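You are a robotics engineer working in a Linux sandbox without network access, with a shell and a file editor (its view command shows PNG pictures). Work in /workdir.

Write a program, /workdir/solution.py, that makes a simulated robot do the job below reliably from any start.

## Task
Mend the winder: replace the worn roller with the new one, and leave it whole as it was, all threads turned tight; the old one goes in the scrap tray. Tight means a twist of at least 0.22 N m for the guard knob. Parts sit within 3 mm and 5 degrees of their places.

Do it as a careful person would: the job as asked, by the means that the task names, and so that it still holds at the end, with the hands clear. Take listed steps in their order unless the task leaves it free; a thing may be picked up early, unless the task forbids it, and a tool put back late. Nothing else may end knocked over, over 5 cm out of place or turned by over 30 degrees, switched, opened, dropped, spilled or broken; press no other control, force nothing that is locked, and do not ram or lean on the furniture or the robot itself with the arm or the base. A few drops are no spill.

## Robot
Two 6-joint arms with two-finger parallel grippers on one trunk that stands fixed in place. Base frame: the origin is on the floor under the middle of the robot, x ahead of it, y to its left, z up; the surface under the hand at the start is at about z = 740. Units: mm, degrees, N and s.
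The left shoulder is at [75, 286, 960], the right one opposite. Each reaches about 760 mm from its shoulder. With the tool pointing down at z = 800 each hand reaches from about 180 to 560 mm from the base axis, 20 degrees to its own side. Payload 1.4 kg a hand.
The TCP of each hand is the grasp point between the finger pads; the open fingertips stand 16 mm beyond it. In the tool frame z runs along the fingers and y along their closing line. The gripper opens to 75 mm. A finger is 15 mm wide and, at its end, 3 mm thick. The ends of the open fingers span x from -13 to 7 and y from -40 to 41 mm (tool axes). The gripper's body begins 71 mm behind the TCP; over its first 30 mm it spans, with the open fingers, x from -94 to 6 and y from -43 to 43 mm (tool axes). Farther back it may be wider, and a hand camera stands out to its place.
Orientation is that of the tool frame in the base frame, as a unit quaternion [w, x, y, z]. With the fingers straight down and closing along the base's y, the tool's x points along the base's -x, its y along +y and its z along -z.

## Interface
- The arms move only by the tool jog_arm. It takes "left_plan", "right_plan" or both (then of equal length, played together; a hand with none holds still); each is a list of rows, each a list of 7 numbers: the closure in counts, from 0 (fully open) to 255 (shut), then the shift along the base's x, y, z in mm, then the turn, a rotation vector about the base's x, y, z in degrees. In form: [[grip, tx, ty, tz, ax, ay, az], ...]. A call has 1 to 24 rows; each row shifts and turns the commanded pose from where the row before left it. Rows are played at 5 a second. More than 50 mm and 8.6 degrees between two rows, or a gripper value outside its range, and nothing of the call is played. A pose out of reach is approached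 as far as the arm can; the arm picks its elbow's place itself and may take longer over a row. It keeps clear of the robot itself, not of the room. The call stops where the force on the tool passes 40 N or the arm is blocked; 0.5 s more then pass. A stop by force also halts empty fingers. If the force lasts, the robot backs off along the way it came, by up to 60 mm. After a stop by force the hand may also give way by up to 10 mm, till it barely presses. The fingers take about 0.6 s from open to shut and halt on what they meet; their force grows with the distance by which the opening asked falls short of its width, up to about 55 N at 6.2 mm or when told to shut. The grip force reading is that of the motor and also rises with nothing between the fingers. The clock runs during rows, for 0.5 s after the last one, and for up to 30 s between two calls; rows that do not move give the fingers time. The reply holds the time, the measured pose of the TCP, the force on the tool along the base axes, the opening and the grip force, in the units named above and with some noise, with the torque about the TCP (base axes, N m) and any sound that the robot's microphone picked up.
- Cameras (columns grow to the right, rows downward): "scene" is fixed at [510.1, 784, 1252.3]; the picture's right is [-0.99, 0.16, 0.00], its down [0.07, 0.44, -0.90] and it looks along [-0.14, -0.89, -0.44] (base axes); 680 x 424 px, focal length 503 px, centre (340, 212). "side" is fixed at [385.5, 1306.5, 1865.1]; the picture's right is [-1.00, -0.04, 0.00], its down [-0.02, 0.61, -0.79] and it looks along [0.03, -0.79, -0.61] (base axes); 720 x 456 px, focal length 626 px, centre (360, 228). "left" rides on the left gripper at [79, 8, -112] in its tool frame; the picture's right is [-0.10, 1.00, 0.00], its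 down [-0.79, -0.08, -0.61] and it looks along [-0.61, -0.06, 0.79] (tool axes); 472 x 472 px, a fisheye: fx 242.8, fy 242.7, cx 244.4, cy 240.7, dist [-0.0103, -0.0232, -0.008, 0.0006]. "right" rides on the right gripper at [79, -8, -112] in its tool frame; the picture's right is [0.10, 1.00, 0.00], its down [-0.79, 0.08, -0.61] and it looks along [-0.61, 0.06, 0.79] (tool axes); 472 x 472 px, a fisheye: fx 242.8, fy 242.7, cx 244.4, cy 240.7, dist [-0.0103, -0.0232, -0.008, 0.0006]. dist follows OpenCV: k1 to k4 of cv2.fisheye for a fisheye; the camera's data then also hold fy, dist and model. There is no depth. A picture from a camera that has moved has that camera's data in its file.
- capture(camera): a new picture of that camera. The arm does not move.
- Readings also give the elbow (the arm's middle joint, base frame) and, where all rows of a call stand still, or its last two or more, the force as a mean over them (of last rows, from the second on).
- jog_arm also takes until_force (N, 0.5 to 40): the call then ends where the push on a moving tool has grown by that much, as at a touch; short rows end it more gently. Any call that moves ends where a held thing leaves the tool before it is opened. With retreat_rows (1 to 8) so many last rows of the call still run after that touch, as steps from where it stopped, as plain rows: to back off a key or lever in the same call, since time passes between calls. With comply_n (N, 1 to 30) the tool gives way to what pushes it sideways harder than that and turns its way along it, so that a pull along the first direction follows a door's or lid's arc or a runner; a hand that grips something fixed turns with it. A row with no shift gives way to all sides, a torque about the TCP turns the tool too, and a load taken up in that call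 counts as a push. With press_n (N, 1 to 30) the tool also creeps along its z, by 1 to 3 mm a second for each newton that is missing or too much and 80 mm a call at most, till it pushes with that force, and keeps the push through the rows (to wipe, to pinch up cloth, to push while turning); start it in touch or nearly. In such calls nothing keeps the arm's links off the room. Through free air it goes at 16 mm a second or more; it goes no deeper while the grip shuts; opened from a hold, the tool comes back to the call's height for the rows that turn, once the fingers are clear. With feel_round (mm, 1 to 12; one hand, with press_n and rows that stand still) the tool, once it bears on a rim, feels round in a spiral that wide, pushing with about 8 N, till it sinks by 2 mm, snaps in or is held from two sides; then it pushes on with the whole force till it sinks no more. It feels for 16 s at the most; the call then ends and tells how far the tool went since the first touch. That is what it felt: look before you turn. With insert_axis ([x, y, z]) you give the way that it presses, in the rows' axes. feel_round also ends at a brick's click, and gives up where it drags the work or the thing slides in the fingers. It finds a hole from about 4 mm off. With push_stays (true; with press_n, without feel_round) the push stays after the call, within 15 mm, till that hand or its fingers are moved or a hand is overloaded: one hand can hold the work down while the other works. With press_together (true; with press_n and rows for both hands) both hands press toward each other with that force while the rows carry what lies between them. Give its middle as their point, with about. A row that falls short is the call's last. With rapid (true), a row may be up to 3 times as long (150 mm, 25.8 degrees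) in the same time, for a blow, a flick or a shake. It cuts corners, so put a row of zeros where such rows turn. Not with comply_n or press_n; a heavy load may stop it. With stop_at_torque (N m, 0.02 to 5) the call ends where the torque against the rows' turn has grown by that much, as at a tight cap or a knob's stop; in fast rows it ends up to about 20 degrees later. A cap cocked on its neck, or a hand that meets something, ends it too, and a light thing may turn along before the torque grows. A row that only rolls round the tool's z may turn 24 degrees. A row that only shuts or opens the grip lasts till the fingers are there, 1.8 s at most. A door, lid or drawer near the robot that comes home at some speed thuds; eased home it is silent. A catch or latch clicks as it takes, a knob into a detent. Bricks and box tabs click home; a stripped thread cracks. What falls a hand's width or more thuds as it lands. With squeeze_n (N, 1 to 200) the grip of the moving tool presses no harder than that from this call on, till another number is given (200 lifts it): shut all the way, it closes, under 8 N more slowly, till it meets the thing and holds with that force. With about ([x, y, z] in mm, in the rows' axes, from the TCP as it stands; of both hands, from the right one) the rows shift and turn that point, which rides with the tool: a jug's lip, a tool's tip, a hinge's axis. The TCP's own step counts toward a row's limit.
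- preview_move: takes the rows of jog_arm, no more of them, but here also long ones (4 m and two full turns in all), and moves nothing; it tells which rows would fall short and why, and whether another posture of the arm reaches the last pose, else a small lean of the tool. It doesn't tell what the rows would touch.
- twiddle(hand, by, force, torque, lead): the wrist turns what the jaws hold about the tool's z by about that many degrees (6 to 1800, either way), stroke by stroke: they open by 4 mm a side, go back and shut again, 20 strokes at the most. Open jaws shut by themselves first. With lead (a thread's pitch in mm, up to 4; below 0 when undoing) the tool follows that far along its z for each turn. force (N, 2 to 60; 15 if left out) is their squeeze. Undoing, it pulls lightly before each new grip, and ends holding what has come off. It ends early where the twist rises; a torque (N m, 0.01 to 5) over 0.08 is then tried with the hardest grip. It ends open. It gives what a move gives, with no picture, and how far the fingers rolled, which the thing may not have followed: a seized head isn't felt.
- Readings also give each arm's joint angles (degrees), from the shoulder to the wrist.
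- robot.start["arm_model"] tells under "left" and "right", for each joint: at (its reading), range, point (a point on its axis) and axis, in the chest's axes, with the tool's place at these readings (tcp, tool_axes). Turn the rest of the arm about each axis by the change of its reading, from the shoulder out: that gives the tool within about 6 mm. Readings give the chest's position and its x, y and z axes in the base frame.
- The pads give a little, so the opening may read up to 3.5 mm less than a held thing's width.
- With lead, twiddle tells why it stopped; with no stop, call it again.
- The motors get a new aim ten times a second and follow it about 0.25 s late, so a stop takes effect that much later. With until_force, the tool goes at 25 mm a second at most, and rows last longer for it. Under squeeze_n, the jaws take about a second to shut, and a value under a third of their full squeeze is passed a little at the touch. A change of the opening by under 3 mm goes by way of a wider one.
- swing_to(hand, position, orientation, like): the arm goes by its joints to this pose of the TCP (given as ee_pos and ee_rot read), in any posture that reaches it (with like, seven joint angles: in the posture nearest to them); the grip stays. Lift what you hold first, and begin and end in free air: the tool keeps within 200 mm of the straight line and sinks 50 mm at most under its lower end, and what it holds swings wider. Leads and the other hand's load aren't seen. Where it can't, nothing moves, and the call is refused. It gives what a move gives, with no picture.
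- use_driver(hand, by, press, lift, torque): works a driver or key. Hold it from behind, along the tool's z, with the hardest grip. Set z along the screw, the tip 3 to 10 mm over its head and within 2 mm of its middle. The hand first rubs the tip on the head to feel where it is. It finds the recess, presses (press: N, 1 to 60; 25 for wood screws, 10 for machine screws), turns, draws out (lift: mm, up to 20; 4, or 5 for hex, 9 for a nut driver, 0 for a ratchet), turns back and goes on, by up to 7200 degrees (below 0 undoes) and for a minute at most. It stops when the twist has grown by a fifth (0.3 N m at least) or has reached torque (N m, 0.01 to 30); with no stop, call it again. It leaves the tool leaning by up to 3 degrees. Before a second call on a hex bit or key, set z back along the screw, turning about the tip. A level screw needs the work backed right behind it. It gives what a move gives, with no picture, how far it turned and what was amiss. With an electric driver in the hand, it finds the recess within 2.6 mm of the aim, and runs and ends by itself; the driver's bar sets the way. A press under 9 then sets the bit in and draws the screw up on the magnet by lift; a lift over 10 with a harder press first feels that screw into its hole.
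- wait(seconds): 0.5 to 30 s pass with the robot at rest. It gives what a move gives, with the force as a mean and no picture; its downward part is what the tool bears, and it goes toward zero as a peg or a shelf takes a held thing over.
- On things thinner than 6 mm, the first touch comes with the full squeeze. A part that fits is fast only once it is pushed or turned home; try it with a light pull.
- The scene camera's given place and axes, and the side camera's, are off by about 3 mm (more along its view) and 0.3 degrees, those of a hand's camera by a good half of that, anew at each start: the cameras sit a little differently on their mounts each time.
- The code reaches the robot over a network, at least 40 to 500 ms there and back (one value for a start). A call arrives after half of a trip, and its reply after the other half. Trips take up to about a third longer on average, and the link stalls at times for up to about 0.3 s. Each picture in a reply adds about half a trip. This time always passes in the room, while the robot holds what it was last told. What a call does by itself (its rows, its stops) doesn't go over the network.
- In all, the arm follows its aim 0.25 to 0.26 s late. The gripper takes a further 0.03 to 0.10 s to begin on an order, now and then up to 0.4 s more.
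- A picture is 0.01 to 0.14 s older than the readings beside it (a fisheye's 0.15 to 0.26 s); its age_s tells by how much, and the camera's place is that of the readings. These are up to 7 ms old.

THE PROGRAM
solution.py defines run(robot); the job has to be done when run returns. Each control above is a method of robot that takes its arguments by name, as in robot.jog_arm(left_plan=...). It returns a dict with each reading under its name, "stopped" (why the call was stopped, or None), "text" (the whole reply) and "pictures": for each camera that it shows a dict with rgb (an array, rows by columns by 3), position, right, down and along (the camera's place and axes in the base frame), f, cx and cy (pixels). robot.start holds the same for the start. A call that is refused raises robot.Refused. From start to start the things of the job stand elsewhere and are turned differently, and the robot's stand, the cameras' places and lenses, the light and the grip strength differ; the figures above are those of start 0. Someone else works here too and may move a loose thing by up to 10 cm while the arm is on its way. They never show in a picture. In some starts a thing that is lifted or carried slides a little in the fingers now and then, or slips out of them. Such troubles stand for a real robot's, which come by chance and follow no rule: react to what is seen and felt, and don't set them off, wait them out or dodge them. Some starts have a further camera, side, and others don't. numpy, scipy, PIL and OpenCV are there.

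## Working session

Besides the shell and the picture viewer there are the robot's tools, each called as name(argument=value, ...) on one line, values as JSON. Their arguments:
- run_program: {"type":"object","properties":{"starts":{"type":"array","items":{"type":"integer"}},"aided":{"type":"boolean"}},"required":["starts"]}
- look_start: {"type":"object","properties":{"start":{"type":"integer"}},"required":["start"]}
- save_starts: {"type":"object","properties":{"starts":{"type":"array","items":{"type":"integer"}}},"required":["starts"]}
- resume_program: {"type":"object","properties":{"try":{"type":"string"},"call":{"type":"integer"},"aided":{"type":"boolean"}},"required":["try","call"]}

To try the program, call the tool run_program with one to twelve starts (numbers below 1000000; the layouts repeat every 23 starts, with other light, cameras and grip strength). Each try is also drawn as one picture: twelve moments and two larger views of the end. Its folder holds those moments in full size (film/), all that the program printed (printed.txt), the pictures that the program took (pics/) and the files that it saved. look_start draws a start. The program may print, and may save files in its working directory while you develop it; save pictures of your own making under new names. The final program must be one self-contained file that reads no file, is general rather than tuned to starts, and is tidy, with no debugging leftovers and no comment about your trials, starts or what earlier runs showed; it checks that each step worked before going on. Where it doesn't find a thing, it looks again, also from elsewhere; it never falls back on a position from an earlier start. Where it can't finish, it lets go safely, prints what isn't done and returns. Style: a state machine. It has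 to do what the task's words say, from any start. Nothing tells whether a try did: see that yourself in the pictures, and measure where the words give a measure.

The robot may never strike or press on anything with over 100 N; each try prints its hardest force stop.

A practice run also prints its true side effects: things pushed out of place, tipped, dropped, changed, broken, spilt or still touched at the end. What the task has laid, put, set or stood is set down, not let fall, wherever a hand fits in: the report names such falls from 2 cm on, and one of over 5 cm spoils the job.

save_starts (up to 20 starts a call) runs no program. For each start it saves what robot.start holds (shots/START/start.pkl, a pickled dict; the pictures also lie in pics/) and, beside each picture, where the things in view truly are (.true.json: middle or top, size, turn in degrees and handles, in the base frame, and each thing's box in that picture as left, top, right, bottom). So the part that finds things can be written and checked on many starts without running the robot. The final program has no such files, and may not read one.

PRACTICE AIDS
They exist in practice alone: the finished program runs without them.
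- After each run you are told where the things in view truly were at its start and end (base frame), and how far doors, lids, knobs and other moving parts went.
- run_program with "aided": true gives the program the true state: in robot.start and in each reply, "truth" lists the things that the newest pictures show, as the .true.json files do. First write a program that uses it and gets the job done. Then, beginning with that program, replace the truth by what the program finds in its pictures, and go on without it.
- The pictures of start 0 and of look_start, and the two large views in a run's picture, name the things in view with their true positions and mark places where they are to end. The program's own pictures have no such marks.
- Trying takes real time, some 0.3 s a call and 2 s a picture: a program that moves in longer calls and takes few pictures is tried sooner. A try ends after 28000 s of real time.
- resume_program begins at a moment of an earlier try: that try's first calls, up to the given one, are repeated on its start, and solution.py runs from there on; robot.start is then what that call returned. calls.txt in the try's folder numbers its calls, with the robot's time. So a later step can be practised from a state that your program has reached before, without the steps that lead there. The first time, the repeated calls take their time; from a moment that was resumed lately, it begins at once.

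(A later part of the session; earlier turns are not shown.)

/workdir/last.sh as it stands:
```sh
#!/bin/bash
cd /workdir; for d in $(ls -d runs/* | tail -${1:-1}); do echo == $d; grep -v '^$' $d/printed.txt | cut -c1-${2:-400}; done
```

```bash
cd /workdir; ./last.sh 6 420 | grep -v "pic "
```

```text
== runs/013_start0
STATE survey call 0 t 0.0 lag [0.65 1.6  1.05 0.8  0.9  0.9 ] sag [0. 0. 0. 0. 0. 0.]
   strokes (np.int64(-60), np.int64(120), 0)
   back [ 0.65  1.72 -0.67  0.34 -0.21 -0.1 ]
undo 0.5:-0.13/-1.8 2.9:-0.10/-1.9 5.4:-0.14/-1.9 8.2:-0.12/-1.7 10.7:-0.11/-1.6 13.4:-0.08/-1.4 16.2:-0.09/-1.2 18.5:-0.07/-1.3 21.0:-0.06/-1.3 23.7:-0.04/-1.1 26.2:-0.10/-1.1 28.6:-0.08/-1.3 31.2:-0.08/-1.2 33.5:-0.11/-1.4 gap 32.3 54.9 [-2.8, -0.6, 0.6]
   back [ 5.74  0.77  5.89  0.25 -0.94  0.31]
tighten55 -1.4:0.08/1.5 -4.4:0.09/1.5 -7.7:0.08/1.2 -10.5:0.09/1.4 -13.7:0.07/1.2 -16.6:0.09/1.4 -19.4:0.11/1.5 -22.3:0.15/1.6 -25.2:0.11/1.7 -28.2:0.14/1.7 -31.0:0.13/1.9 -33.8:0.21/2.1 -36.7:0.25/2.2 -39.2:0.30/2.7 -41.9:0.37/3.0 -44.5:0.42/3.3 -46.8:0.51/3.9 -49.5:0.57/4.2 -51.8:0.61/4.8 -54.4:0.73/5.2 -56.8:0.76/5.8 -59.5:0.87/6.1 gap 32.3 55.1 [1.1, 0.0, -0.5]
   back [ 2.15  0.71  5.57  0.4  -0.56  0.92]
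tighten20 -1.0:0.34/2.8 -4.6:0.41/3.1 -7.9:0.46/3.7 -11.8:0.49/3.7 -16.4:0.40/3.2 -20.9:0.39/2.7 gap 32.4 16.7 [-0.6, -1.8, 0.2]
   back [ 5.05  1.23  4.98  0.22 -0.7   0.96]
tighten55 -0.4:0.39/3.4 -1.2:0.88/6.3 -4.5:0.95/6.8 -8.0:1.10/7.3 -11.5:1.12/7.7 -15.2:1.20/8.0 -18.7:1.28/8.4 -23.3:1.19/7.8 -29.4:0.85/6.1 -31.8:1.15/7.5 gap 31.5 54.9 [4.7, 1.0, 1.0]
   back [-1.09  3.14  4.18  0.71 -0.09  0.64]
undo 0.3:-0.25/-2.1 0.6:-0.51/-4.1 1.0:-0.84/-6.0 1.8:-1.05/-7.6 4.7:-0.96/-7.2 7.5:-0.99/-6.9 9.4:-1.03/-7.4 12.3:-1.01/-7.1 15.0:-0.89/-6.8 18.4:-0.84/-6.0 21.2:-0.77/-5.7 24.6:-0.69/-4.9 27.4:-0.58/-4.6 30.4:-0.50/-4.2 gap 32.3 55.3 [-2.3, -1.7, -0.7]
   back [ 2.58 -0.97  3.08 -0.36 -0.58 -0.42]
turned [  1.2  -54.13 111.22]
   pull 0.5 [0.5, -0.4, -4.3]
   back [ 0.54  1.51  3.59  0.16 -0.3  -0.34]
turned [  0.35 -53.3  112.94]
   pull 0.5 [-1.1, -0.7, -2.9]
   back [ 0.87  2.19  3.44  0.28 -0.28 -0.32]
turned [ -0.24 -51.97 111.63]
   pull 0.5 [0.2, 0.3, -2.0]
   back [1.86 1.73 2.48 0.24 0.05 0.04]
   STOP 134 stopped in row 5 (right hand): the torque grew by the amount asked; the commanded pose is now the measured one
   in 0 113 0.07 stopped in row 5 (right hand): the torque grew by the amount asked; the commanded pose is now the measured one
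   back [-1.15  1.22 -1.03  0.11 -0.11 -0.43]
   twist 47.4 [0.14, 0.08, 0.07] [-4.5, -2.9, 0.1]
   twist 44.6 [-0.23, 0.0, 0.07] [-4.7, -2.5, 0.0]
   twist 41.6 [-0.15, 0.05, 0.07] [-1.9, -1.6, -0.2]
   twist 38.5 [-0.18, 0.05, 0.07] [-3.6, -0.9, 0.3]
   twist 35.5 [-0.3, 0.04, 0.03] [-1.6, 1.0, -0.7]
   twist 32.5 [-0.25, -0.09, 0.09] [-2.6, 1.0, -0.1]
   twist 29.5 [0.02, -0.02, 0.1] [-0.9, 0.9, 0.1]
   twist 26.7 [-0.11, -0.02, 0.05] [0.2, 1.2, -0.2]
   twist 23.7 [-0.03, 0.04, 0.09] [3.6, 2.6, 0.7]
   twist 20.8 [0.15, -0.04, 0.04] [3.3, 1.9, 1.7]
   twist 17.8 [-0.05, -0.05, 0.06] [3.2, 2.8, 0.3]
   twist 14.7 [0.19, -0.01, 0.07] [4.3, 2.8, 1.0]
   back [ 1.75  0.32  1.29  0.04 -0.35  0.55]
   in 1 -60 0.03 None
   back [ 1.73 -0.99  1.26  0.18 -0.22  0.61]
   in 2 -60 0.02 None
   back [ 3.92  2.65  4.45 -0.05 -0.58  0.35]
   STOP 165 stopped in row 5 (right hand): the torque grew by the amount asked; the commanded pose is now the measured one
   in 3 113 0.06 stopped in row 5 (right hand): the torque grew by the amount asked; the commanded pose is now the measured one
   back [-1.51 -0.38 -0.09 -0.14 -0.06 -0.43]
   twist 47.2 [0.02, 0.08, 0.05] [-4.5, -2.9, -0.1]
   twist 44.3 [0.05, 0.18, 0.07] [-4.6, -2.0, 1.3]
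   twist 41.4 [-0.02, 0.15, 0.06] [-3.7, -1.2, -0.4]
   twist 38.4 [-0.04, 0.13, 0.05] [-0.4, 0.9, 1.7]
   twist 35.5 [-0.17, 0.02, 0.06] [0.2, 1.6, -0.9]
   twist 32.5 [-0.04, 0.12, 0.05] [2.3, 1.4, 2.1]
   twist 29.4 [-0.01, 0.03, 0.11] [0.8, 1.1, -0.3]
   twist 26.4 [0.06, 0.01, 0.07] [0.2, 1.3, -1.2]
   twist 23.4 [-0.05, -0.03, 0.11] [3.2, 2.5, 1.3]
   twist 20.5 [-0.11, 0.0, 0.05] [4.7, 3.1, 1.8]
   twist 17.5 [-0.06, 0.18, 0.04] [6.2, 3.3, 1.7]
   twist 14.5 [-0.22, 0.07, 0.09] [5.2, 3.6, 2.1]
   back [ 1.88 -0.89  1.72 -0.   -0.45  0.47]
   STOP 186 stopped in row 5 (right hand): the torque grew by the amount asked; the commanded pose is now the measured one
   in 4 113 0.07 stopped in row 5 (right hand): the torque grew by the amount asked; the commanded pose is now the measured one
   back [-1.33 -0.26  0.5  -0.01 -0.1  -0.46]
   twist 47.0 [0.04, -0.12, 0.1] [-5.2, -3.5, 0.9]
   twist 44.0 [-0.12, -0.05, 0.03] [-5.6, -2.5, -1.1]
   twist 41.1 [-0.01, 0.12, 0.06] [-2.9, -1.0, 0.2]
   twist 38.1 [0.03, 0.19, 0.07] [-1.9, -1.3, -0.8]
   twist 35.0 [-0.05, 0.06, 0.08] [-0.9, 1.1, -0.2]
   twist 32.1 [-0.05, -0.07, 0.06] [-1.8, -0.3, 0.5]
   twist 29.2 [0.02, 0.06, 0.07] [2.3, 3.0, 1.2]
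   twist 26.2 [-0.18, -0.07, 0.07] [1.8, 2.8, -1.2]
   twist 23.2 [-0.16, -0.08, 0.09] [2.6, 2.5, -0.1]
   twist 20.2 [-0.08, 0.03, 0.05] [4.2, 3.5, 0.4]
   twist 17.3 [-0.01, -0.07, 0.07] [4.7, 2.7, 1.9]
   twist 14.1 [0.05, -0.06, 0.08] [4.2, 3.9, 0.5]
   back [ 1.05 -0.1   3.55  0.08 -0.39  0.58]
   STOP 208 stopped in row 4 (right hand): the torque grew by the amount asked; the commanded pose is now the measured one
   in 5 117 0.08 stopped in row 4 (right hand): the torque grew by the amount asked; the commanded pose is now the measured one
   back [-2.48  0.7  -1.51  0.18  0.16 -0.37]
   twist 46.3 [-0.09, -0.09, 0.09] [-4.0, -2.3, 0.6]
   twist 43.5 [-0.02, 0.04, 0.06] [-2.2, -1.2, 0.5]
   twist 40.6 [-0.02, 0.01, 0.11] [-2.1, 0.0, -0.1]
   twist 37.7 [-0.01, 0.04, 0.05] [-3.5, -1.2, 0.0]
   twist 34.7 [-0.08, -0.04, 0.09] [-1.8, 0.7, -0.8]
   twist 32.0 [-0.14, -0.07, 0.08] [-0.9, 1.1, -0.3]
   twist 29.4 [-0.13, -0.04, 0.12] [2.1, 0.6, -0.4]
   twist 26.6 [-0.1, -0.03, 0.16] [0.6, 2.3, 0.0]
   twist 24.0 [-0.23, -0.12, 0.12] [2.6, 2.2, 0.6]
   twist 21.5 [-0.22, -0.02, 0.18] [4.3, 3.0, 2.1]
   twist 19.3 [-0.17, -0.06, 0.15] [3.4, 2.9, 0.6]
   twist 17.3 [-0.11, 0.02, 0.22] [5.2, 3.6, 1.0]
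   back [ 0.84 -0.41  1.84 -0.06 -0.34  0.49]
   STOP 231 stopped in row 4 (right hand): the torque grew by the amount asked; the commanded pose is now the measured one
   in 6 117 -0.04 stopped in row 4 (right hand): the torque grew by the amount asked; the commanded pose is now the measured one
   back [-0.8   0.2  -0.07 -0.02 -0.25 -0.41]
   twist 48.4 [0.03, -0.08, 0.27] [-5.6, -3.6, -0.3]
   twist 46.9 [-0.08, -0.28, 0.32] [-6.1, -1.8, 0.0]
   twist 45.8 [-0.14, -0.14, 0.33] [-5.1, -2.1, 0.1]
   twist 44.7 [-0.18, -0.15, 0.36] [-5.4, -1.6, 0.0]
   twist 43.9 [-0.14, -0.08, 0.4] [-5.0, -1.8, 0.1]
   twist 43.1 [-0.15, -0.08, 0.38] [-0.8, 0.4, 0.5]
   twist 42.6 [-0.11, -0.06, 0.44] [-3.3, -0.2, 0.0]
   twist 42.0 [-0.12, -0.08, 0.42] [-2.7, -0.7, 0.8]
   twist 41.6 [-0.11, -0.07, 0.43] [-2.0, -0.1, 0.4]
   twist 41.1 [-0.15, -0.12, 0.42] [-2.5, -0.3, -0.3]
   twist 40.7 [-0.07, -0.13, 0.42] [-5.4, -2.1, 0.0]
   twist 40.3 [-0.15, -0.13, 0.42] [-3.6, -2.0, -1.3]
   back [ 1.44 -0.62  1.86 -0.26 -0.48  0.4 ]
   STOP 252 stopped in row 3 (right hand): the torque grew by the amount asked; the commanded pose is now the measured one
   in 7 119 0.02 stopped in row 3 (right hand): the torque grew by the amount asked; the commanded pose is now the measured one
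   back [ 0.84 -0.34  1.23 -0.15 -0.42 -0.42]
   twist 49.6 [0.01, -0.18, 0.46] [-5.8, -3.4, -0.2]
STATE withdraw call 257 t 386.8 lag [0.65 1.58 0.89 0.99 1.05 0.86] sag [ 0.   -0.01 -0.21  0.11  0.03 -0.07]
END call 261 t 393.9
== runs/013_start11
STATE survey call 0 t 0.0 lag [0.65 1.6  1.05 0.8  0.9  0.9 ] sag [0. 0. 0. 0. 0. 0.]
   strokes (np.int64(-60), np.int64(120), 5)
   back [ 2.49  1.66 -0.73  0.33 -0.68  0.1 ]
undo 0.7:-0.15/-1.8 3.0:-0.13/-2.0 5.5:-0.12/-2.0 8.1:-0.11/-1.9 10.7:-0.06/-1.8 13.4:-0.10/-1.6 16.1:-0.08/-1.4 18.4:-0.10/-1.6 21.1:-0.06/-1.4 23.5:-0.07/-1.5 26.0:-0.09/-1.5 28.3:-0.10/-1.6 31.2:-0.07/-1.3 33.6:-0.09/-1.4 gap 32.2 59.9 [-4.9, -0.4, -0.4]
   back [ 1.89  1.21  5.16  0.53 -0.52  0.81]
tighten55 -1.4:0.09/1.6 -4.4:0.13/1.4 -7.3:0.06/1.6 -10.5:0.09/1.4 -13.3:0.07/1.6 -16.6:0.06/1.3 -19.3:0.06/1.6 -22.2:0.10/1.7 -25.1:0.12/1.8 -28.0:0.14/1.9 -30.8:0.16/2.0 -33.7:0.19/2.2 -36.6:0.23/2.4 -39.1:0.25/2.8 -41.8:0.34/3.1 -44.6:0.42/3.3 -46.9:0.50/4.0 -49.4:0.55/4.4 -52.1:0.64/4.7 -54.6:0.70/5.3 -56.9:0.78/5.9 -59.4:0.85/6.4 gap 32.2 59.9 [3.6, -0.3, 2.1]
   back [ 1.67  1.26  6.85  0.45 -0.56  1.07]
tighten20 -0.9:0.40/3.0 -4.0:0.46/3.7 -7.5:0.55/4.2 -11.3:0.49/4.3 -16.0:0.44/3.7 -20.0:0.45/3.6 gap 32.5 17.0 [2.1, -0.3, 2.7]
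   back [ 2.74  0.43  4.88  0.28 -0.68  0.76]
tighten55 -0.4:0.43/3.5 -1.3:0.91/6.4 -4.3:1.03/7.4 -7.7:1.10/7.9 -11.1:1.23/8.5 -14.6:1.32/8.9 -18.2:1.37/9.3 -21.2:1.47/10.1 -24.9:1.56/10.5 -28.2:1.65/11.1 gap 31.9 60.2 [0.7, -2.7, 0.5]
   back [ 3.03 -0.27  5.28 -0.   -0.9   0.18]
undo 0.3:-0.24/-2.1 0.6:-0.58/-4.3 1.0:-0.85/-6.3 1.7:-1.12/-8.0 2.9:-1.33/-9.1 5.7:-1.27/-8.9 8.9:-1.16/-8.2 11.8:-1.13/-7.8 14.8:-1.01/-7.3 17.6:-0.94/-7.1 20.7:-0.83/-6.5 24.0:-0.77/-5.7 27.3:-0.68/-5.0 30.1:-0.61/-4.7 gap 32.2 59.3 [-1.7, 2.5, 0.3]
   back [ 1.52  2.18  6.24  0.28 -0.6  -0.56]
turned [ -1.15 -54.99 110.46]
   pull 0.5 [-1.1, -1.3, -3.7]
   back [ 1.36  0.47  7.04  0.32 -0.7  -0.54]
turned [ -1.75 -54.53 110.51]
   pull 0.3 [-1.1, -1.5, -1.4]
   back [ 2.35  0.46  7.27  0.14 -0.78 -0.52]
turned [ -1.41 -54.98 113.99]
   pull 0.2 [-4.0, -1.9, -4.0]
   back [ 1.34  0.81 -0.93  0.31  0.26  0.14]
   STOP 132 stopped in row 4 (right hand): the torque grew by the amount asked; the commanded pose is now the measured one
   in 0 116 0.08 stopped in row 4 (right hand): the torque grew by the amount asked; the commanded pose is now the measured one
   back [ 1.25  0.51  0.74  0.12 -0.29 -0.65]
   twist 47.7 [0.11, 0.06, 0.08] [-7.7, -3.5, 0.6]
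   twist 45.1 [0.03, 0.09, 0.08] [-4.4, -2.3, -0.1]
   twist 42.2 [-0.09, 0.04, 0.08] [-6.0, -1.6, 0.1]
   twist 39.4 [-0.03, 0.03, 0.03] [-4.8, -1.6, 0.9]
   twist 36.5 [-0.05, 0.04, 0.08] [-3.5, -1.6, 0.7]
   twist 33.7 [-0.05, 0.01, 0.11] [-0.5, -0.2, 0.1]
   twist 30.9 [-0.04, -0.01, 0.11] [-3.3, 0.0, -0.2]
   twist 28.0 [0.02, 0.02, 0.09] [6.8, 4.5, 3.6]
   twist 25.0 [0.04, -0.05, 0.09] [0.8, 1.5, -0.3]
   twist 22.0 [-0.01, 0.2, 0.1] [6.2, 2.8, 4.4]
   twist 19.3 [0.14, -0.1, 0.09] [5.5, 2.8, 2.9]
   twist 16.3 [0.17, -0.16, 0.07] [1.2, 1.0, 0.6]
   back [ 1.59  2.22  5.83  0.59 -0.69  0.55]
   STOP 153 stopped in row 5 (right hand): the torque grew by the amount asked; the commanded pose is now the measured one
   in 1 111 0.09 stopped in row 5 (right hand): the torque grew by the amount asked; the commanded pose is now the measured one
   back [ 1.46  1.55  0.04  0.2  -0.26 -0.47]
   twist 46.8 [0.02, 0.28, 0.08] [-4.7, -1.7, 0.5]
   twist 44.1 [-0.01, -0.02, 0.08] [-7.9, -3.2, -0.2]
   twist 41.4 [-0.07, 0.12, 0.06] [-3.0, -0.8, 0.5]
   twist 38.7 [-0.01, 0.16, 0.09] [-2.4, -0.7, -0.2]
   twist 36.0 [0.03, 0.06, 0.06] [-3.8, -1.1, 0.4]
   twist 33.2 [0.07, 0.07, 0.07] [-2.7, -0.9, 0.6]
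   twist 30.3 [0.05, 0.07, 0.09] [-1.3, 0.4, 0.5]
   twist 27.4 [0.04, 0.01, 0.07] [3.2, 1.6, 0.9]
   twist 24.5 [0.08, 0.05, 0.07] [5.2, 2.6, 2.5]
   twist 21.7 [0.08, 0.03, 0.09] [5.0, 2.1, 2.6]
   twist 18.7 [0.02, 0.21, 0.09] [7.7, 3.5, 3.3]
   twist 15.9 [0.05, -0.06, 0.06] [4.7, 3.5, 2.2]
   back [ 5.61  3.6   6.88  0.77 -1.08  0.57]
   STOP 175 stopped in row 5 (right hand): the torque grew by the amount asked; the commanded pose is now the measured one
   in 2 112 0.05 stopped in row 5 (right hand): the torque grew by the amount asked; the commanded pose is now the measured one
   back [ 0.09  0.51  0.3   0.14 -0.09 -0.52]
   twist 47.5 [0.01, 0.18, 0.06] [-5.3, -2.6, 0.4]
   twist 44.6 [-0.01, 0.12, 0.1] [-4.5, -1.1, -0.7]
   twist 41.7 [-0.04, 0.15, 0.08] [-6.0, -2.4, 0.3]
   twist 38.9 [0.01, 0.14, 0.09] [-2.9, -1.5, 0.2]
   twist 36.0 [0.09, 0.08, 0.1] [-3.5, -0.7, -0.8]
   twist 33.1 [0.08, 0.09, 0.08] [-4.2, -0.9, -0.4]
   twist 30.1 [0.08, 0.05, 0.07] [-1.0, 0.9, -0.5]
   twist 27.1 [0.05, 0.06, 0.04] [2.0, 1.4, -0.1]
   twist 24.4 [0.09, 0.05, 0.04] [2.7, 1.1, 0.8]
   twist 21.5 [0.08, 0.06, 0.11] [4.3, 1.3, 1.3]
   twist 18.4 [0.23, -0.04, 0.09] [3.0, 2.4, 0.4]
   twist 15.5 [-0.08, 0.23, 0.1] [8.1, 3.1, 2.3]
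   back [ 3.16  3.01  6.8   0.56 -0.94  0.75]
   in 3 -60 0.06 None
   back [ 2.89  2.1   6.49  0.54 -0.88  0.66]
   STOP 202 stopped in row 6 (right hand): the torque grew by the amount asked; the commanded pose is now the measured one
   in 4 108 0.08 stopped in row 6 (right hand): the torque grew by the amount asked; the commanded pose is now the measured one
   back [ 3.07  1.99 -0.08  0.33 -0.71 -0.53]
   twist 46.7 [0.16, -0.06, 0.09] [-7.8, -3.6, -0.1]
   twist 43.9 [0.08, 0.09, 0.07] [-7.7, -3.0, 0.5]
   twist 41.2 [0.1, -0.01, 0.09] [-7.3, -3.8, -0.1]
   twist 38.3 [0.0, 0.05, 0.09] [-2.5, -0.8, -1.3]
   twist 35.4 [-0.02, 0.11, 0.07] [-1.7, -1.2, 1.2]
   twist 32.5 [-0.06, 0.02, 0.1] [-2.2, -1.1, 0.6]
   twist 29.5 [-0.01, 0.07, 0.06] [-0.6, -0.2, 0.8]
   twist 26.6 [-0.03, -0.01, 0.12] [1.3, 1.0, 0.7]
   twist 23.6 [0.07, 0.0, 0.05] [4.0, 2.6, 1.0]
   twist 20.7 [0.04, -0.07, 0.07] [2.2, 1.5, -0.2]
   twist 17.8 [0.08, -0.04, 0.05] [5.6, 3.3, 2.0]
   twist 15.1 [0.22, -0.1, 0.06] [3.7, 1.9, 0.6]
   back [ 3.47  1.92  5.38  0.57 -0.98  0.71]
   STOP 224 stopped in row 5 (right hand): the torque grew by the amount asked; the commanded pose is now the measured one
   in 5 109 0.11 stopped in row 5 (right hand): the torque grew by the amount asked; the commanded pose is now the measured one
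   back [ 1.91  2.16  0.96  0.24 -0.45 -0.46]
   twist 46.7 [0.03, 0.29, 0.09] [-5.2, -2.6, 0.4]
   twist 44.1 [0.04, 0.18, 0.08] [-5.9, -3.0, -0.2]
   twist 41.1 [0.13, 0.0, 0.12] [-7.9, -2.8, 0.5]
   twist 38.2 [0.11, 0.03, 0.08] [-6.9, -3.3, -0.3]
   twist 35.2 [-0.02, 0.08, 0.1] [-2.1, -0.8, 0.0]
   twist 32.4 [-0.06, 0.02, 0.06] [-0.6, 0.8, -0.3]
   twist 29.5 [-0.03, 0.01, 0.09] [-0.9, 1.1, -0.2]
   twist 26.7 [-0.05, 0.0, 0.07] [2.9, 1.8, 1.5]
   twist 23.8 [0.03, -0.05, 0.08] [0.6, 0.6, -0.4]
   twist 20.8 [0.03, -0.02, 0.09] [3.4, 1.7, 0.2]
   twist 17.9 [0.06, 0.11, 0.07] [6.4, 3.3, 2.7]
   twist 15.0 [0.15, -0.12, 0.15] [3.7, 1.9, 0.6]
   back [ 2.34  1.5   4.77  0.52 -0.68  0.7 ]
   STOP 246 stopped in row 4 (right hand): the torque grew by the amount asked; the commanded pose is now the measured one
   in 6 117 0.02 stopped in row 4 (right hand): the torque grew by the amount asked; the commanded pose is now the measured one
   back [ 0.82  0.53  1.86  0.05 -0.27 -0.55]
   twist 47.3 [0.12, 0.33, 0.05] [-0.5, -1.8, 1.2]
   twist 44.6 [0.0, 0.2, 0.08] [-3.7, -1.3, -0.5]
   twist 41.6 [0.03, 0.18, 0.09] [-4.8, -1.6, -0.8]
   twist 38.9 [0.09, 0.12, 0.09] [-3.9, -2.3, 0.7]
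   twist 35.9 [0.04, 0.1, 0.08] [-1.0, 0.2, -0.4]
   twist 32.8 [0.08, 0.06, 0.1] [1.5, -0.3, 0.6]
   twist 30.1 [0.11, 0.05, 0.06] [-1.3, -0.9, 0.0]
   twist 27.1 [0.09, -0.01, 0.11] [-0.1, 1.2, -0.4]
   twist 24.5 [-0.03, -0.08, 0.06] [3.0, 1.7, 0.9]
   twist 21.4 [0.01, -0.04, 0.08] [0.0, 0.5, -0.5]
   twist 18.7 [-0.02, 0.15, 0.09] [8.2, 3.3, 3.2]
< truncated lines 234-577 >
...:-1.21/-8.0 7.0:-1.16/-7.8 10.2:-1.04/-7.2 13.4:-0.93/-6.5 16.3:-0.85/-6.2 19.3:-0.79/-5.7 22.2:-0.68/-5.2 25.1:-0.65/-4.8 28.3:-0.54/-4.2 31.2:-0.52/-3.8 gap 32.1 55.7 [-2.8, 0.8, 1.0]
   back [-0.08 -1.07  2.04 -0.14 -0.3  -0.73]
turned [ -1.3  -55.75 110.25]
   pull 0.1 [-1.1, 0.2, -2.9]
   back [ 1.37 -0.99  1.22 -0.22 -0.41 -0.46]
turned [ -1.17 -56.56 111.24]
   pull 0.3 [-4.7, -2.2, -4.1]
   back [ 2.34  0.34  2.25 -0.1  -0.45 -0.67]
turned [ -1.   -55.87 111.38]
   pull 0.1 [-1.9, 0.1, -3.0]
   back [-0.19  1.28  0.47  0.35  0.16 -0.12]
   STOP 127 stopped in row 4 (right hand): the torque grew by the amount asked; the commanded pose is now the measured one
   in 0 85 0.08 stopped in row 4 (right hand): the torque grew by the amount asked; the commanded pose is now the measured one
   back [ 2.04  0.86  2.52  0.16 -0.57 -0.6 ]
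   twist 32.2 [0.2, 0.13, 0.11] [4.3, 0.1, 0.9]
   twist 29.3 [0.24, 0.16, 0.05] [3.1, -0.1, 1.6]
   twist 26.4 [0.23, 0.08, 0.1] [2.3, -0.4, 0.4]
   twist 23.5 [0.26, 0.09, 0.07] [4.6, 0.1, 1.0]
   twist 20.8 [0.27, 0.08, 0.12] [0.4, -0.7, -1.0]
   twist 18.0 [0.2, 0.06, 0.06] [0.6, -0.2, 0.7]
   twist 15.4 [0.19, 0.0, 0.09] [2.2, 0.0, 0.5]
   twist 12.6 [0.22, -0.01, 0.08] [-0.6, -1.5, 0.2]
   twist 9.9 [0.19, -0.01, 0.09] [-0.8, -0.7, 0.6]
   twist 7.3 [0.12, 0.01, 0.08] [1.2, 0.1, 1.2]
   twist 4.8 [0.12, -0.04, 0.08] [-1.0, -1.5, -0.5]
   twist 2.3 [-0.01, -0.01, 0.06] [-1.0, 0.3, -0.3]
   back [ 0.82  1.02  2.42  0.1  -0.3   0.69]
   in 1 -60 -0.01 None
   back [ 1.23  0.67  4.72  0.03 -0.33  0.66]
   STOP 154 stopped in row 7 (right hand): the torque grew by the amount asked; the commanded pose is now the measured one
   in 2 57 0.05 stopped in row 7 (right hand): the torque grew by the amount asked; the commanded pose is now the measured one
   back [ 0.98  0.22  1.29  0.12 -0.36 -0.64]
   twist 32.8 [0.15, 0.09, 0.09] [3.2, 1.5, 0.2]
   twist 29.9 [0.18, 0.12, 0.07] [2.2, 0.8, 0.1]
   twist 27.0 [0.26, 0.13, 0.09] [3.4, -0.7, 1.0]
   twist 24.1 [0.22, 0.11, 0.1] [1.8, -0.3, -0.3]
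   twist 21.2 [0.21, 0.07, 0.07] [1.9, -0.6, -0.2]
   twist 18.4 [0.25, 0.07, 0.05] [-1.1, -1.1, -0.1]
   twist 15.4 [0.29, -0.02, 0.1] [-0.4, -1.6, 0.7]
   twist 12.5 [0.34, -0.05, 0.08] [-3.5, -1.8, 0.3]
   twist 9.4 [0.2, -0.06, 0.09] [-3.5, -1.9, -0.4]
   twist 6.7 [0.18, -0.01, 0.07] [-4.8, -1.8, 0.2]
   twist 3.6 [0.2, 0.02, 0.07] [-3.8, -1.7, -0.3]
   twist 0.7 [0.2, -0.06, 0.04] [-3.4, -1.9, -0.5]
   back [-1.07 -1.72 -0.75  0.19 -0.13  0.76]
   in 3 -59 0.07 None
   back [-1.18  0.1   3.93  0.2  -0.08  0.67]
   STOP 182 stopped in row 7 (right hand): the torque grew by the amount asked; the commanded pose is now the measured one
   in 4 58 0.18 stopped in row 7 (right hand): the torque grew by the amount asked; the commanded pose is now the measured one
   back [ 1.34  0.07  2.33  0.1  -0.62 -0.54]
   twist 33.7 [0.24, 0.14, 0.28] [3.5, 0.4, 1.3]
   twist 32.2 [0.27, 0.13, 0.32] [4.1, -0.3, 1.2]
   twist 30.8 [0.19, 0.14, 0.36] [3.7, -0.9, 0.2]
   twist 29.7 [0.18, 0.06, 0.38] [1.5, 0.1, 0.1]
   twist 28.6 [0.18, 0.08, 0.37] [1.0, -1.1, -0.4]
   twist 27.7 [0.31, 0.16, 0.43] [0.4, -1.4, -0.4]
   twist 26.8 [0.24, 0.13, 0.46] [2.0, -0.9, 0.8]
STATE withdraw call 193 t 304.4 lag [0.61 1.7  1.1  0.97 1.   1.07] sag [ 0.03  0.08 -0.18  0.06 -0.07  0.03]
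END call 197 t 311.1
== runs/013_start9
STATE survey call 0 t 0.0 lag [0.65 1.6  1.05 0.8  0.9  0.9 ] sag [0. 0. 0. 0. 0. 0.]
   strokes (np.int64(-60), np.int64(120), 0)
   back [ 1.44  0.39 -1.19  0.07 -0.11 -0.  ]
undo 0.6:-0.12/-1.8 2.6:-0.19/-2.2 5.5:-0.15/-1.9 8.3:-0.10/-1.6 10.8:-0.13/-1.6 13.5:-0.11/-1.5 15.8:-0.08/-1.7 18.6:-0.07/-1.3 20.8:-0.08/-1.5 23.6:-0.09/-1.3 25.8:-0.06/-1.6 28.5:-0.09/-1.5 30.8:-0.08/-1.7 33.5:-0.06/-1.4 gap 32.0 57.1 [-4.5, -1.5, -1.8]
   back [ 3.82  0.69  5.59  0.37 -0.85  0.46]
tighten55 -1.4:0.11/1.5 -4.3:0.07/1.5 -7.7:0.09/1.3 -10.3:0.07/1.6 -13.5:0.09/1.4 -16.2:0.05/1.7 -19.4:0.12/1.5 -22.1:0.11/1.9 -25.1:0.16/1.8 -28.1:0.15/1.8 -30.9:0.14/2.1 -33.7:0.17/2.2 -36.6:0.23/2.4 -39.0:0.27/2.9 -41.7:0.34/3.2 -44.3:0.41/3.5 -46.9:0.47/4.0 -49.3:0.56/4.5 -51.9:0.63/4.8 -54.4:0.68/5.4 -57.1:0.78/5.6 -59.3:0.82/6.3 gap 32.0 57.4 [4.5, 0.1, 2.6]
   back [ 4.62 -1.83  8.37  0.34 -0.82  0.69]
tighten20 -0.7:0.38/3.0 -3.8:0.47/3.9 -7.6:0.53/4.0 -11.3:0.51/4.2 -15.6:0.51/4.0 -20.5:0.41/3.2 gap 32.7 16.4 [6.9, 2.8, 3.3]
   back [ 2.29 -0.97  4.88  0.08 -0.55  0.72]
tighten55 -0.3:0.46/3.3 -1.1:0.89/6.4 -4.4:1.02/7.0 -7.5:1.10/7.7 -11.3:1.18/7.9 -14.6:1.25/8.5 -18.1:1.33/9.0 -21.7:1.41/9.3 -25.0:1.49/10.0 -30.1:1.36/9.0 gap 32.4 57.2 [6.0, 3.0, 3.6]
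   back [ 1.05  1.02  5.86  0.4  -0.46  0.32]
undo 0.3:-0.24/-2.2 0.6:-0.57/-4.2 1.2:-0.89/-6.0 1.8:-1.11/-7.7 3.5:-1.24/-8.3 6.2:-1.15/-8.2 9.4:-1.05/-7.6 12.3:-0.98/-7.2 15.8:-0.89/-6.2 18.4:-0.84/-6.2 21.3:-0.74/-5.8 24.6:-0.62/-5.0 27.8:-0.57/-4.4 30.8:-0.49/-4.0 gap 32.0 57.1 [-5.6, -3.0, -0.4]
   back [ 2.27  0.33  4.64  0.08 -0.63 -0.51]
turned [  1.07 -52.76 112.51]
   pull 0.3 [-3.9, -2.1, -4.3]
   back [ 1.87  0.2   5.57  0.17 -0.54 -0.45]
turned [  0.74 -51.78 112.38]
   pull 0.5 [-2.4, -3.2, -3.4]
   back [ 2.13 -0.27  5.14 -0.03 -0.66 -0.53]
turned [  0.63 -52.91 110.64]
   pull 0.7 [-1.5, -2.5, -3.5]
   back [ 0.08 -1.3  -1.86 -0.27  0.23 -0.13]
   in 0 -59 0.03 None
   back [ 1.64 -1.13  3.42  0.07 -0.39  0.52]
   STOP 135 stopped in row 4 (right hand): the torque grew by the amount asked; the commanded pose is now the measured one
   in 1 117 0.05 stopped in row 4 (right hand): the torque grew by the amount asked; the commanded pose is now the measured one
   back [-1.4   0.8  -1.52  0.06  0.05 -0.84]
   twist 47.7 [-0.1, 0.0, 0.07] [-2.1, -1.1, -0.2]
   twist 44.8 [-0.1, -0.22, 0.09] [-6.7, -4.2, -0.2]
   twist 42.1 [-0.17, -0.11, 0.06] [-4.4, -2.1, 0.8]
   twist 39.1 [-0.19, -0.07, 0.07] [-3.2, 0.5, 0.6]
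   twist 36.5 [-0.09, -0.02, 0.08] [1.4, 3.4, -0.3]
   twist 33.7 [-0.13, -0.07, 0.08] [2.2, 3.0, 0.2]
   twist 31.0 [-0.16, -0.06, 0.07] [4.7, 3.8, 2.2]
   twist 28.3 [-0.14, 0.11, 0.09] [5.1, 5.1, 2.4]
   twist 25.4 [-0.17, -0.14, 0.07] [3.0, 3.7, 0.5]
   twist 22.8 [0.01, -0.1, 0.09] [2.2, 3.0, -0.6]
   twist 20.0 [0.0, 0.08, 0.11] [5.5, 4.0, 1.2]
   twist 17.2 [-0.25, 0.03, 0.07] [5.8, 5.0, 0.5]
   back [ 1.93  2.45  2.6   0.36 -0.45  0.48]
   STOP 157 stopped in row 4 (right hand): the torque grew by the amount asked; the commanded pose is now the measured one
   in 2 117 0.0 stopped in row 4 (right hand): the torque grew by the amount asked; the commanded pose is now the measured one
   back [ 1.63  0.63 -0.37  0.11 -0.33 -0.69]
   twist 47.9 [0.04, 0.11, 0.08] [-1.9, -1.1, 1.5]
   twist 45.1 [-0.07, 0.12, 0.09] [-2.9, -2.1, -1.6]
   twist 42.0 [-0.09, 0.01, 0.05] [-2.5, -1.1, -0.3]
   twist 39.1 [-0.07, 0.13, 0.09] [-2.7, -1.0, -0.3]
   twist 36.2 [-0.04, 0.04, 0.06] [-2.6, -1.2, 0.7]
   twist 33.3 [-0.08, -0.03, 0.1] [2.9, 2.3, 0.7]
   twist 30.5 [-0.05, -0.07, 0.07] [4.3, 3.7, 2.2]
   twist 27.7 [-0.31, 0.01, 0.1] [5.3, 6.1, 1.8]
   twist 25.1 [-0.13, -0.13, 0.06] [3.5, 2.9, -0.2]
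   twist 22.2 [-0.03, -0.08, 0.07] [3.5, 2.5, -0.3]
   twist 19.4 [-0.16, -0.04, 0.08] [4.8, 4.0, 1.6]
   twist 16.4 [-0.23, 0.09, 0.06] [4.5, 3.6, 0.4]
   back [ 4.49  0.77  4.03  0.21 -0.74  0.41]
   STOP 180 stopped in row 5 (right hand): the torque grew by the amount asked; the commanded pose is now the measured one
   in 3 114 0.1 stopped in row 5 (right hand): the torque grew by the amount asked; the commanded pose is now the measured one
   back [ 1.03  2.19  0.62  0.51 -0.39 -0.71]
   twist 47.4 [-0.05, -0.04, 0.09] [-6.8, -4.4, -0.4]
   twist 44.5 [-0.11, 0.09, 0.06] [-4.3, -2.0, 0.4]
   twist 41.6 [-0.04, 0.13, 0.07] [-0.8, 1.2, 0.4]
   twist 38.6 [-0.12, 0.0, 0.1] [-1.9, -0.5, -0.7]
   twist 35.8 [-0.09, 0.04, 0.04] [3.6, 3.2, 2.1]
   twist 32.9 [-0.07, -0.03, 0.09] [2.1, 2.1, -0.2]
   twist 30.0 [-0.26, 0.0, 0.08] [5.3, 5.1, 4.0]
   twist 26.8 [-0.11, -0.08, 0.03] [5.9, 4.5, 1.9]
   twist 24.0 [-0.03, -0.11, 0.06] [4.3, 3.5, 0.1]
   twist 21.1 [-0.24, -0.04, 0.06] [5.2, 5.2, 0.6]
   twist 18.3 [-0.08, -0.11, 0.06] [5.1, 4.9, 1.1]
   twist 15.5 [-0.24, -0.16, 0.1] [4.4, 4.0, 1.3]
   back [ 1.7  -0.13  1.83  0.01 -0.33  0.51]
   STOP 201 stopped in row 4 (right hand): the torque grew by the amount asked; the commanded pose is now the measured one
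   in 4 115 0.01 stopped in row 4 (right hand): the torque grew by the amount asked; the commanded pose is now the measured one
   back [ 0.83  0.9  -0.89 -0.02 -0.14 -0.5 ]
   twist 47.3 [0.17, -0.21, 0.1] [-7.3, -4.3, 0.9]
   twist 44.2 [0.07, 0.06, 0.1] [-1.5, 0.2, -0.9]
   twist 41.2 [0.03, 0.12, 0.09] [-5.3, -3.8, -0.5]
   twist 38.2 [-0.08, 0.04, 0.05] [-3.8, -1.2, 0.1]
   twist 35.3 [-0.06, 0.03, 0.07] [1.9, 2.6, 1.1]
   twist 32.4 [-0.05, -0.08, 0.08] [3.1, 2.9, 2.0]
   twist 29.5 [-0.02, 0.0, 0.06] [2.8, 5.1, 0.5]
   twist 26.5 [0.04, -0.02, 0.06] [4.8, 3.9, 1.6]
   twist 23.6 [-0.29, -0.01, 0.08] [5.6, 4.9, 1.3]
   twist 20.7 [-0.06, 0.0, 0.08] [5.9, 4.5, 0.7]
   twist 17.8 [0.05, -0.14, 0.04] [3.9, 2.8, -0.7]
   twist 14.9 [-0.11, 0.22, 0.07] [6.7, 4.5, 1.6]
   back [ 1.51 -0.29  2.16 -0.13 -0.33  0.65]
   STOP 221 stopped in row 4 (right hand): the torque grew by the amount asked; the commanded pose is now the measured one
   in 5 116 0.06 stopped in row 4 (right hand): the torque grew by the amount asked; the commanded pose is now the measured one
   back [ 0.62  1.48  0.2  -0.05 -0.28 -0.6 ]
   twist 47.7 [0.16, -0.17, 0.04] [-7.0, -4.3, 0.8]
   twist 44.8 [0.09, -0.18, 0.08] [-7.4, -4.0, -1.2]
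   twist 41.8 [-0.27, -0.12, 0.08] [-1.8, 1.1, 0.0]
   twist 39.1 [-0.13, -0.02, 0.09] [-5.3, -2.4, -0.2]
   twist 36.1 [-0.11, -0.02, 0.07] [2.1, 1.8, 0.5]
   twist 33.2 [-0.08, -0.05, 0.08] [-0.9, 0.4, 0.3]
   twist 30.3 [-0.1, -0.11, 0.08] [-1.9, 0.9, -0.4]
   twist 27.5 [-0.18, 0.0, 0.05] [3.4, 3.7, -0.4]
   twist 24.4 [-0.14, -0.13, 0.08] [4.8, 4.1, 1.5]
   twist 21.4 [-0.29, -0.09, 0.09] [5.2, 4.9, 0.9]
   twist 18.5 [0.03, -0.19, 0.04] [4.5, 4.7, 0.3]
   twist 15.6 [0.17, -0.21, 0.08] [4.3, 4.2, 1.0]
   back [ 0.61 -0.52  1.37 -0.09 -0.18  0.55]
   STOP 241 stopped in row 4 (right hand): the torque grew by the amount asked; the commanded pose is now the measured one
   in 6 116 0.02 stopped in row 4 (right hand): the torque grew by the amount asked; the commanded pose is now the measured one
   back [ 0.5   0.79 -1.09  0.07 -0.25 -0.49]
   twist 47.5 [-0.02, 0.09, 0.07] [-2.8, -1.6, -0.3]
   twist 44.7 [-0.11, 0.04, 0.1] [-4.7, -3.3, -0.3]
   twist 41.7 [-0.18, 0.07, 0.03] [-1.4, -0.5, -0.2]
   twist 38.5 [-0.23, -0.09, 0.05] [0.0, 0.9, 0.3]
   twist 35.5 [-0.06, -0.04, 0.05] [2.2, 2.8, -0.5]
   twist 32.6 [-0.16, -0.08, 0.06] [2.2, 2.6, 0.6]
   twist 29.7 [-0.14, 0.03, 0.08] [2.6, 3.2, -0.1]
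   twist 26.9 [-0.05, -0.13, 0.04] [2.0, 3.1, -0.3]
   twist 24.1 [0.04, -0.17, 0.06] [2.2, 2.8, -1.4]
   twist 21.0 [-0.33, 0.06, 0.04] [6.8, 4.3, 0.5]
   twist 18.0 [-0.17, 0.06, 0.08] [5.5, 5.5, 0.8]
   twist 15.3 [0.04, -0.22, 0.09] [2.9, 2.5, -1.1]
   back [ 1.55 -0.62  2.21  0.03 -0.33  0.44]
   STOP 262 stopped in row 5 (right hand): the torque grew by the amount asked; the commanded pose is now the measured one
   in 7 115 0.04 stopped in row 5 (right hand): the torque grew by the amount asked; the commanded pose is now the measured one
   back [ 0.78  1.57 -0.58  0.19 -0.41 -0.58]
   twist 47.4 [0.0, 0.18, 0.09] [-1.4, -0.9, 0.6]
   twist 44.3 [-0.03, 0.21, 0.07] [-3.2, -2.1, 0.6]
   twist 41.3 [-0.06, 0.0, 0.08] [-5.4, -1.5, -0.4]
   twist 38.4 [-0.08, 0.02, 0.08] [2.2, 3.1, 1.5]
   twist 35.7 [-0.22, -0.14, 0.09] [0.6, 0.7, 0.6]
   twist 32.9 [-0.15, -0.16, 0.04] [3.7, 4.5, 1.4]
   twist 29.9 [-0.13, -0.12, 0.08] [3.6, 3.7, 0.8]
   twist 27.0 [-0.1, -0.15, 0.11] [5.8, 5.0, 0.8]
   twist 23.9 [-0.01, 0.1, 0.09] [5.6, 5.9, 1.3]
   twist 20.8 [0.07, -0.15, 0.04] [3.9, 3.5, 1.0]
   twist 18.0 [0.05, -0.13, 0.05] [3.1, 3.7, -0.6]
   twist 15.1 [0.01, 0.09, 0.05] [6.6, 4.2, 1.4]
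   back [ 1.85  0.16  2.49 -0.02 -0.43  0.53]
   STOP 282 stopped in row 5 (right hand): the torque grew by the amount asked; the commanded pose is now the measured one
   in 8 114 0.07 stopped in row 5 (right hand): the torque grew by the amount asked; the commanded pose is now the measured one
   back [ 0.86  1.16 -0.14  0.12 -0.49 -0.48]
   twist 47.4 [0.06, -0.03, 0.08] [-5.7, -4.4, 1.0]
   twist 44.2 [0.08, -0.18, 0.11] [-7.4, -4.8, 0.5]
   twist 41.2 [-0.07, -0.01, 0.09] [-3.5, -1.2, 0.3]
   twist 38.5 [-0.14, -0.03, 0.04] [-4.4, -1.0, -0.4]
   twist 35.6 [-0.08, 0.0, 0.1] [1.8, 2.8, 0.5]
   twist 32.7 [-0.05, -0.06, 0.13] [-0.4, 1.1, 0.4]
   twist 29.8 [-0.21, 0.07, 0.03] [5.5, 4.0, 3.2]
   twist 27.0 [0.01, -0.07, 0.07] [3.2, 2.7, 1.0]
   twist 23.8 [0.13, -0.07, 0.05] [1.4, 1.6, -0.8]
   twist 20.7 [-0.01, 0.13, 0.04] [5.8, 4.0, 1.4]
   twist 17.7 [-0.36, 0.12, 0.06] [6.4, 5.6, 1.1]
   twist 14.9 [-0.28, -0.1, 0.07] [0.6, 3.1, -1.3]
   back [ 2.73 -0.99  2.85 -0.03 -0.47  0.46]
   STOP 303 stopped in row 4 (right hand): the torque grew by the amount asked; the commanded pose is now the measured one
   in 9 115 0.02 stopped in row 4 (right hand): the torque grew by the amount asked; the commanded pose is now the measured one
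   back [-0.57  0.61 -0.4   0.32 -0.09 -0.69]
   twist 47.6 [0.21, -0.17, 0.12] [-6.2, -4.1, 0.1]
   twist 44.8 [-0.1, 0.01, 0.08] [-3.6, -2.4, -0.1]
   twist 41.9 [-0.11, -0.02, 0.03] [-3.8, -2.5, -1.0]
   twist 39.1 [-0.13, 0.03, 0.1] [-4.6, -2.2, -0.9]
   twist 36.3 [-0.13, -0.06, 0.11] [-2.0, -0.5, -0.3]
   twist 33.5 [-0.06, 0.01, 0.12] [3.3, 2.1, 0.3]
   twist 30.9 [-0.08, -0.09, 0.15] [3.9, 3.5, 1.1]
   twist 28.3 [0.04, -0.09, 0.14] [3.6, 3.6, 0.8]
   twist 26.0 [0.12, -0.02, 0.14] [5.1, 4.4, 0.9]
   twist 23.7 [-0.12, 0.12, 0.14] [6.5, 5.1, 1.7]
   twist 21.7 [-0.01, -0.09, 0.19] [5.2, 4.5, 0.9]
   twist 19.9 [-0.12, -0.01, 0.22] [5.8, 4.4, 1.1]
   back [ 2.42 -0.84  3.06  0.   -0.63  0.33]
   STOP 324 stopped in row 4 (right hand): the torque grew by the amount asked; the commanded pose is now the measured one
   in 10 117 -0.02 stopped in row 4 (right hand): the torque grew by the amount asked; the commanded pose is now the measured one
   back [ 0.07  1.96 -0.04  0.37 -0.31 -0.57]
   twist 49.0 [-0.01, 0.13, 0.27] [-4.6, -3.1, -0.4]
   twist 47.5 [-0.06, -0.03, 0.3] [-6.2, -3.5, 0.6]
   twist 46.4 [-0.07, -0.16, 0.3] [-7.2, -3.6, 0.4]
   twist 45.2 [-0.11, -0.02, 0.39] [-0.9, 0.2, 0.6]
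   twist 44.4 [-0.12, -0.07, 0.37] [-4.4, -2.0, -0.1]
   twist 43.8 [-0.1, -0.12, 0.45] [-2.1, -1.3, 0.0]
   twist 43.2 [-0.09, -0.09, 0.4] [-5.4, -1.4, -0.1]
   twist 42.5 [-0.25, -0.17, 0.41] [-3.0, 0.2, -0.5]
   twist 42.1 [-0.13, -0.08, 0.4] [-4.0, -1.3, -0.1]
   twist 41.5 [-0.13, -0.09, 0.45] [-0.8, -0.9, -0.3]
   twist 41.0 [-0.06, -0.01, 0.48] [-0.2, 0.6, -0.2]
STATE withdraw call 339 t 585.3 lag [0.62 1.7  0.9  1.13 0.93 0.95] sag [ 0.01 -0.16 -0.05  0.08  0.03 -0.02]
END call 343 t 592.9
```

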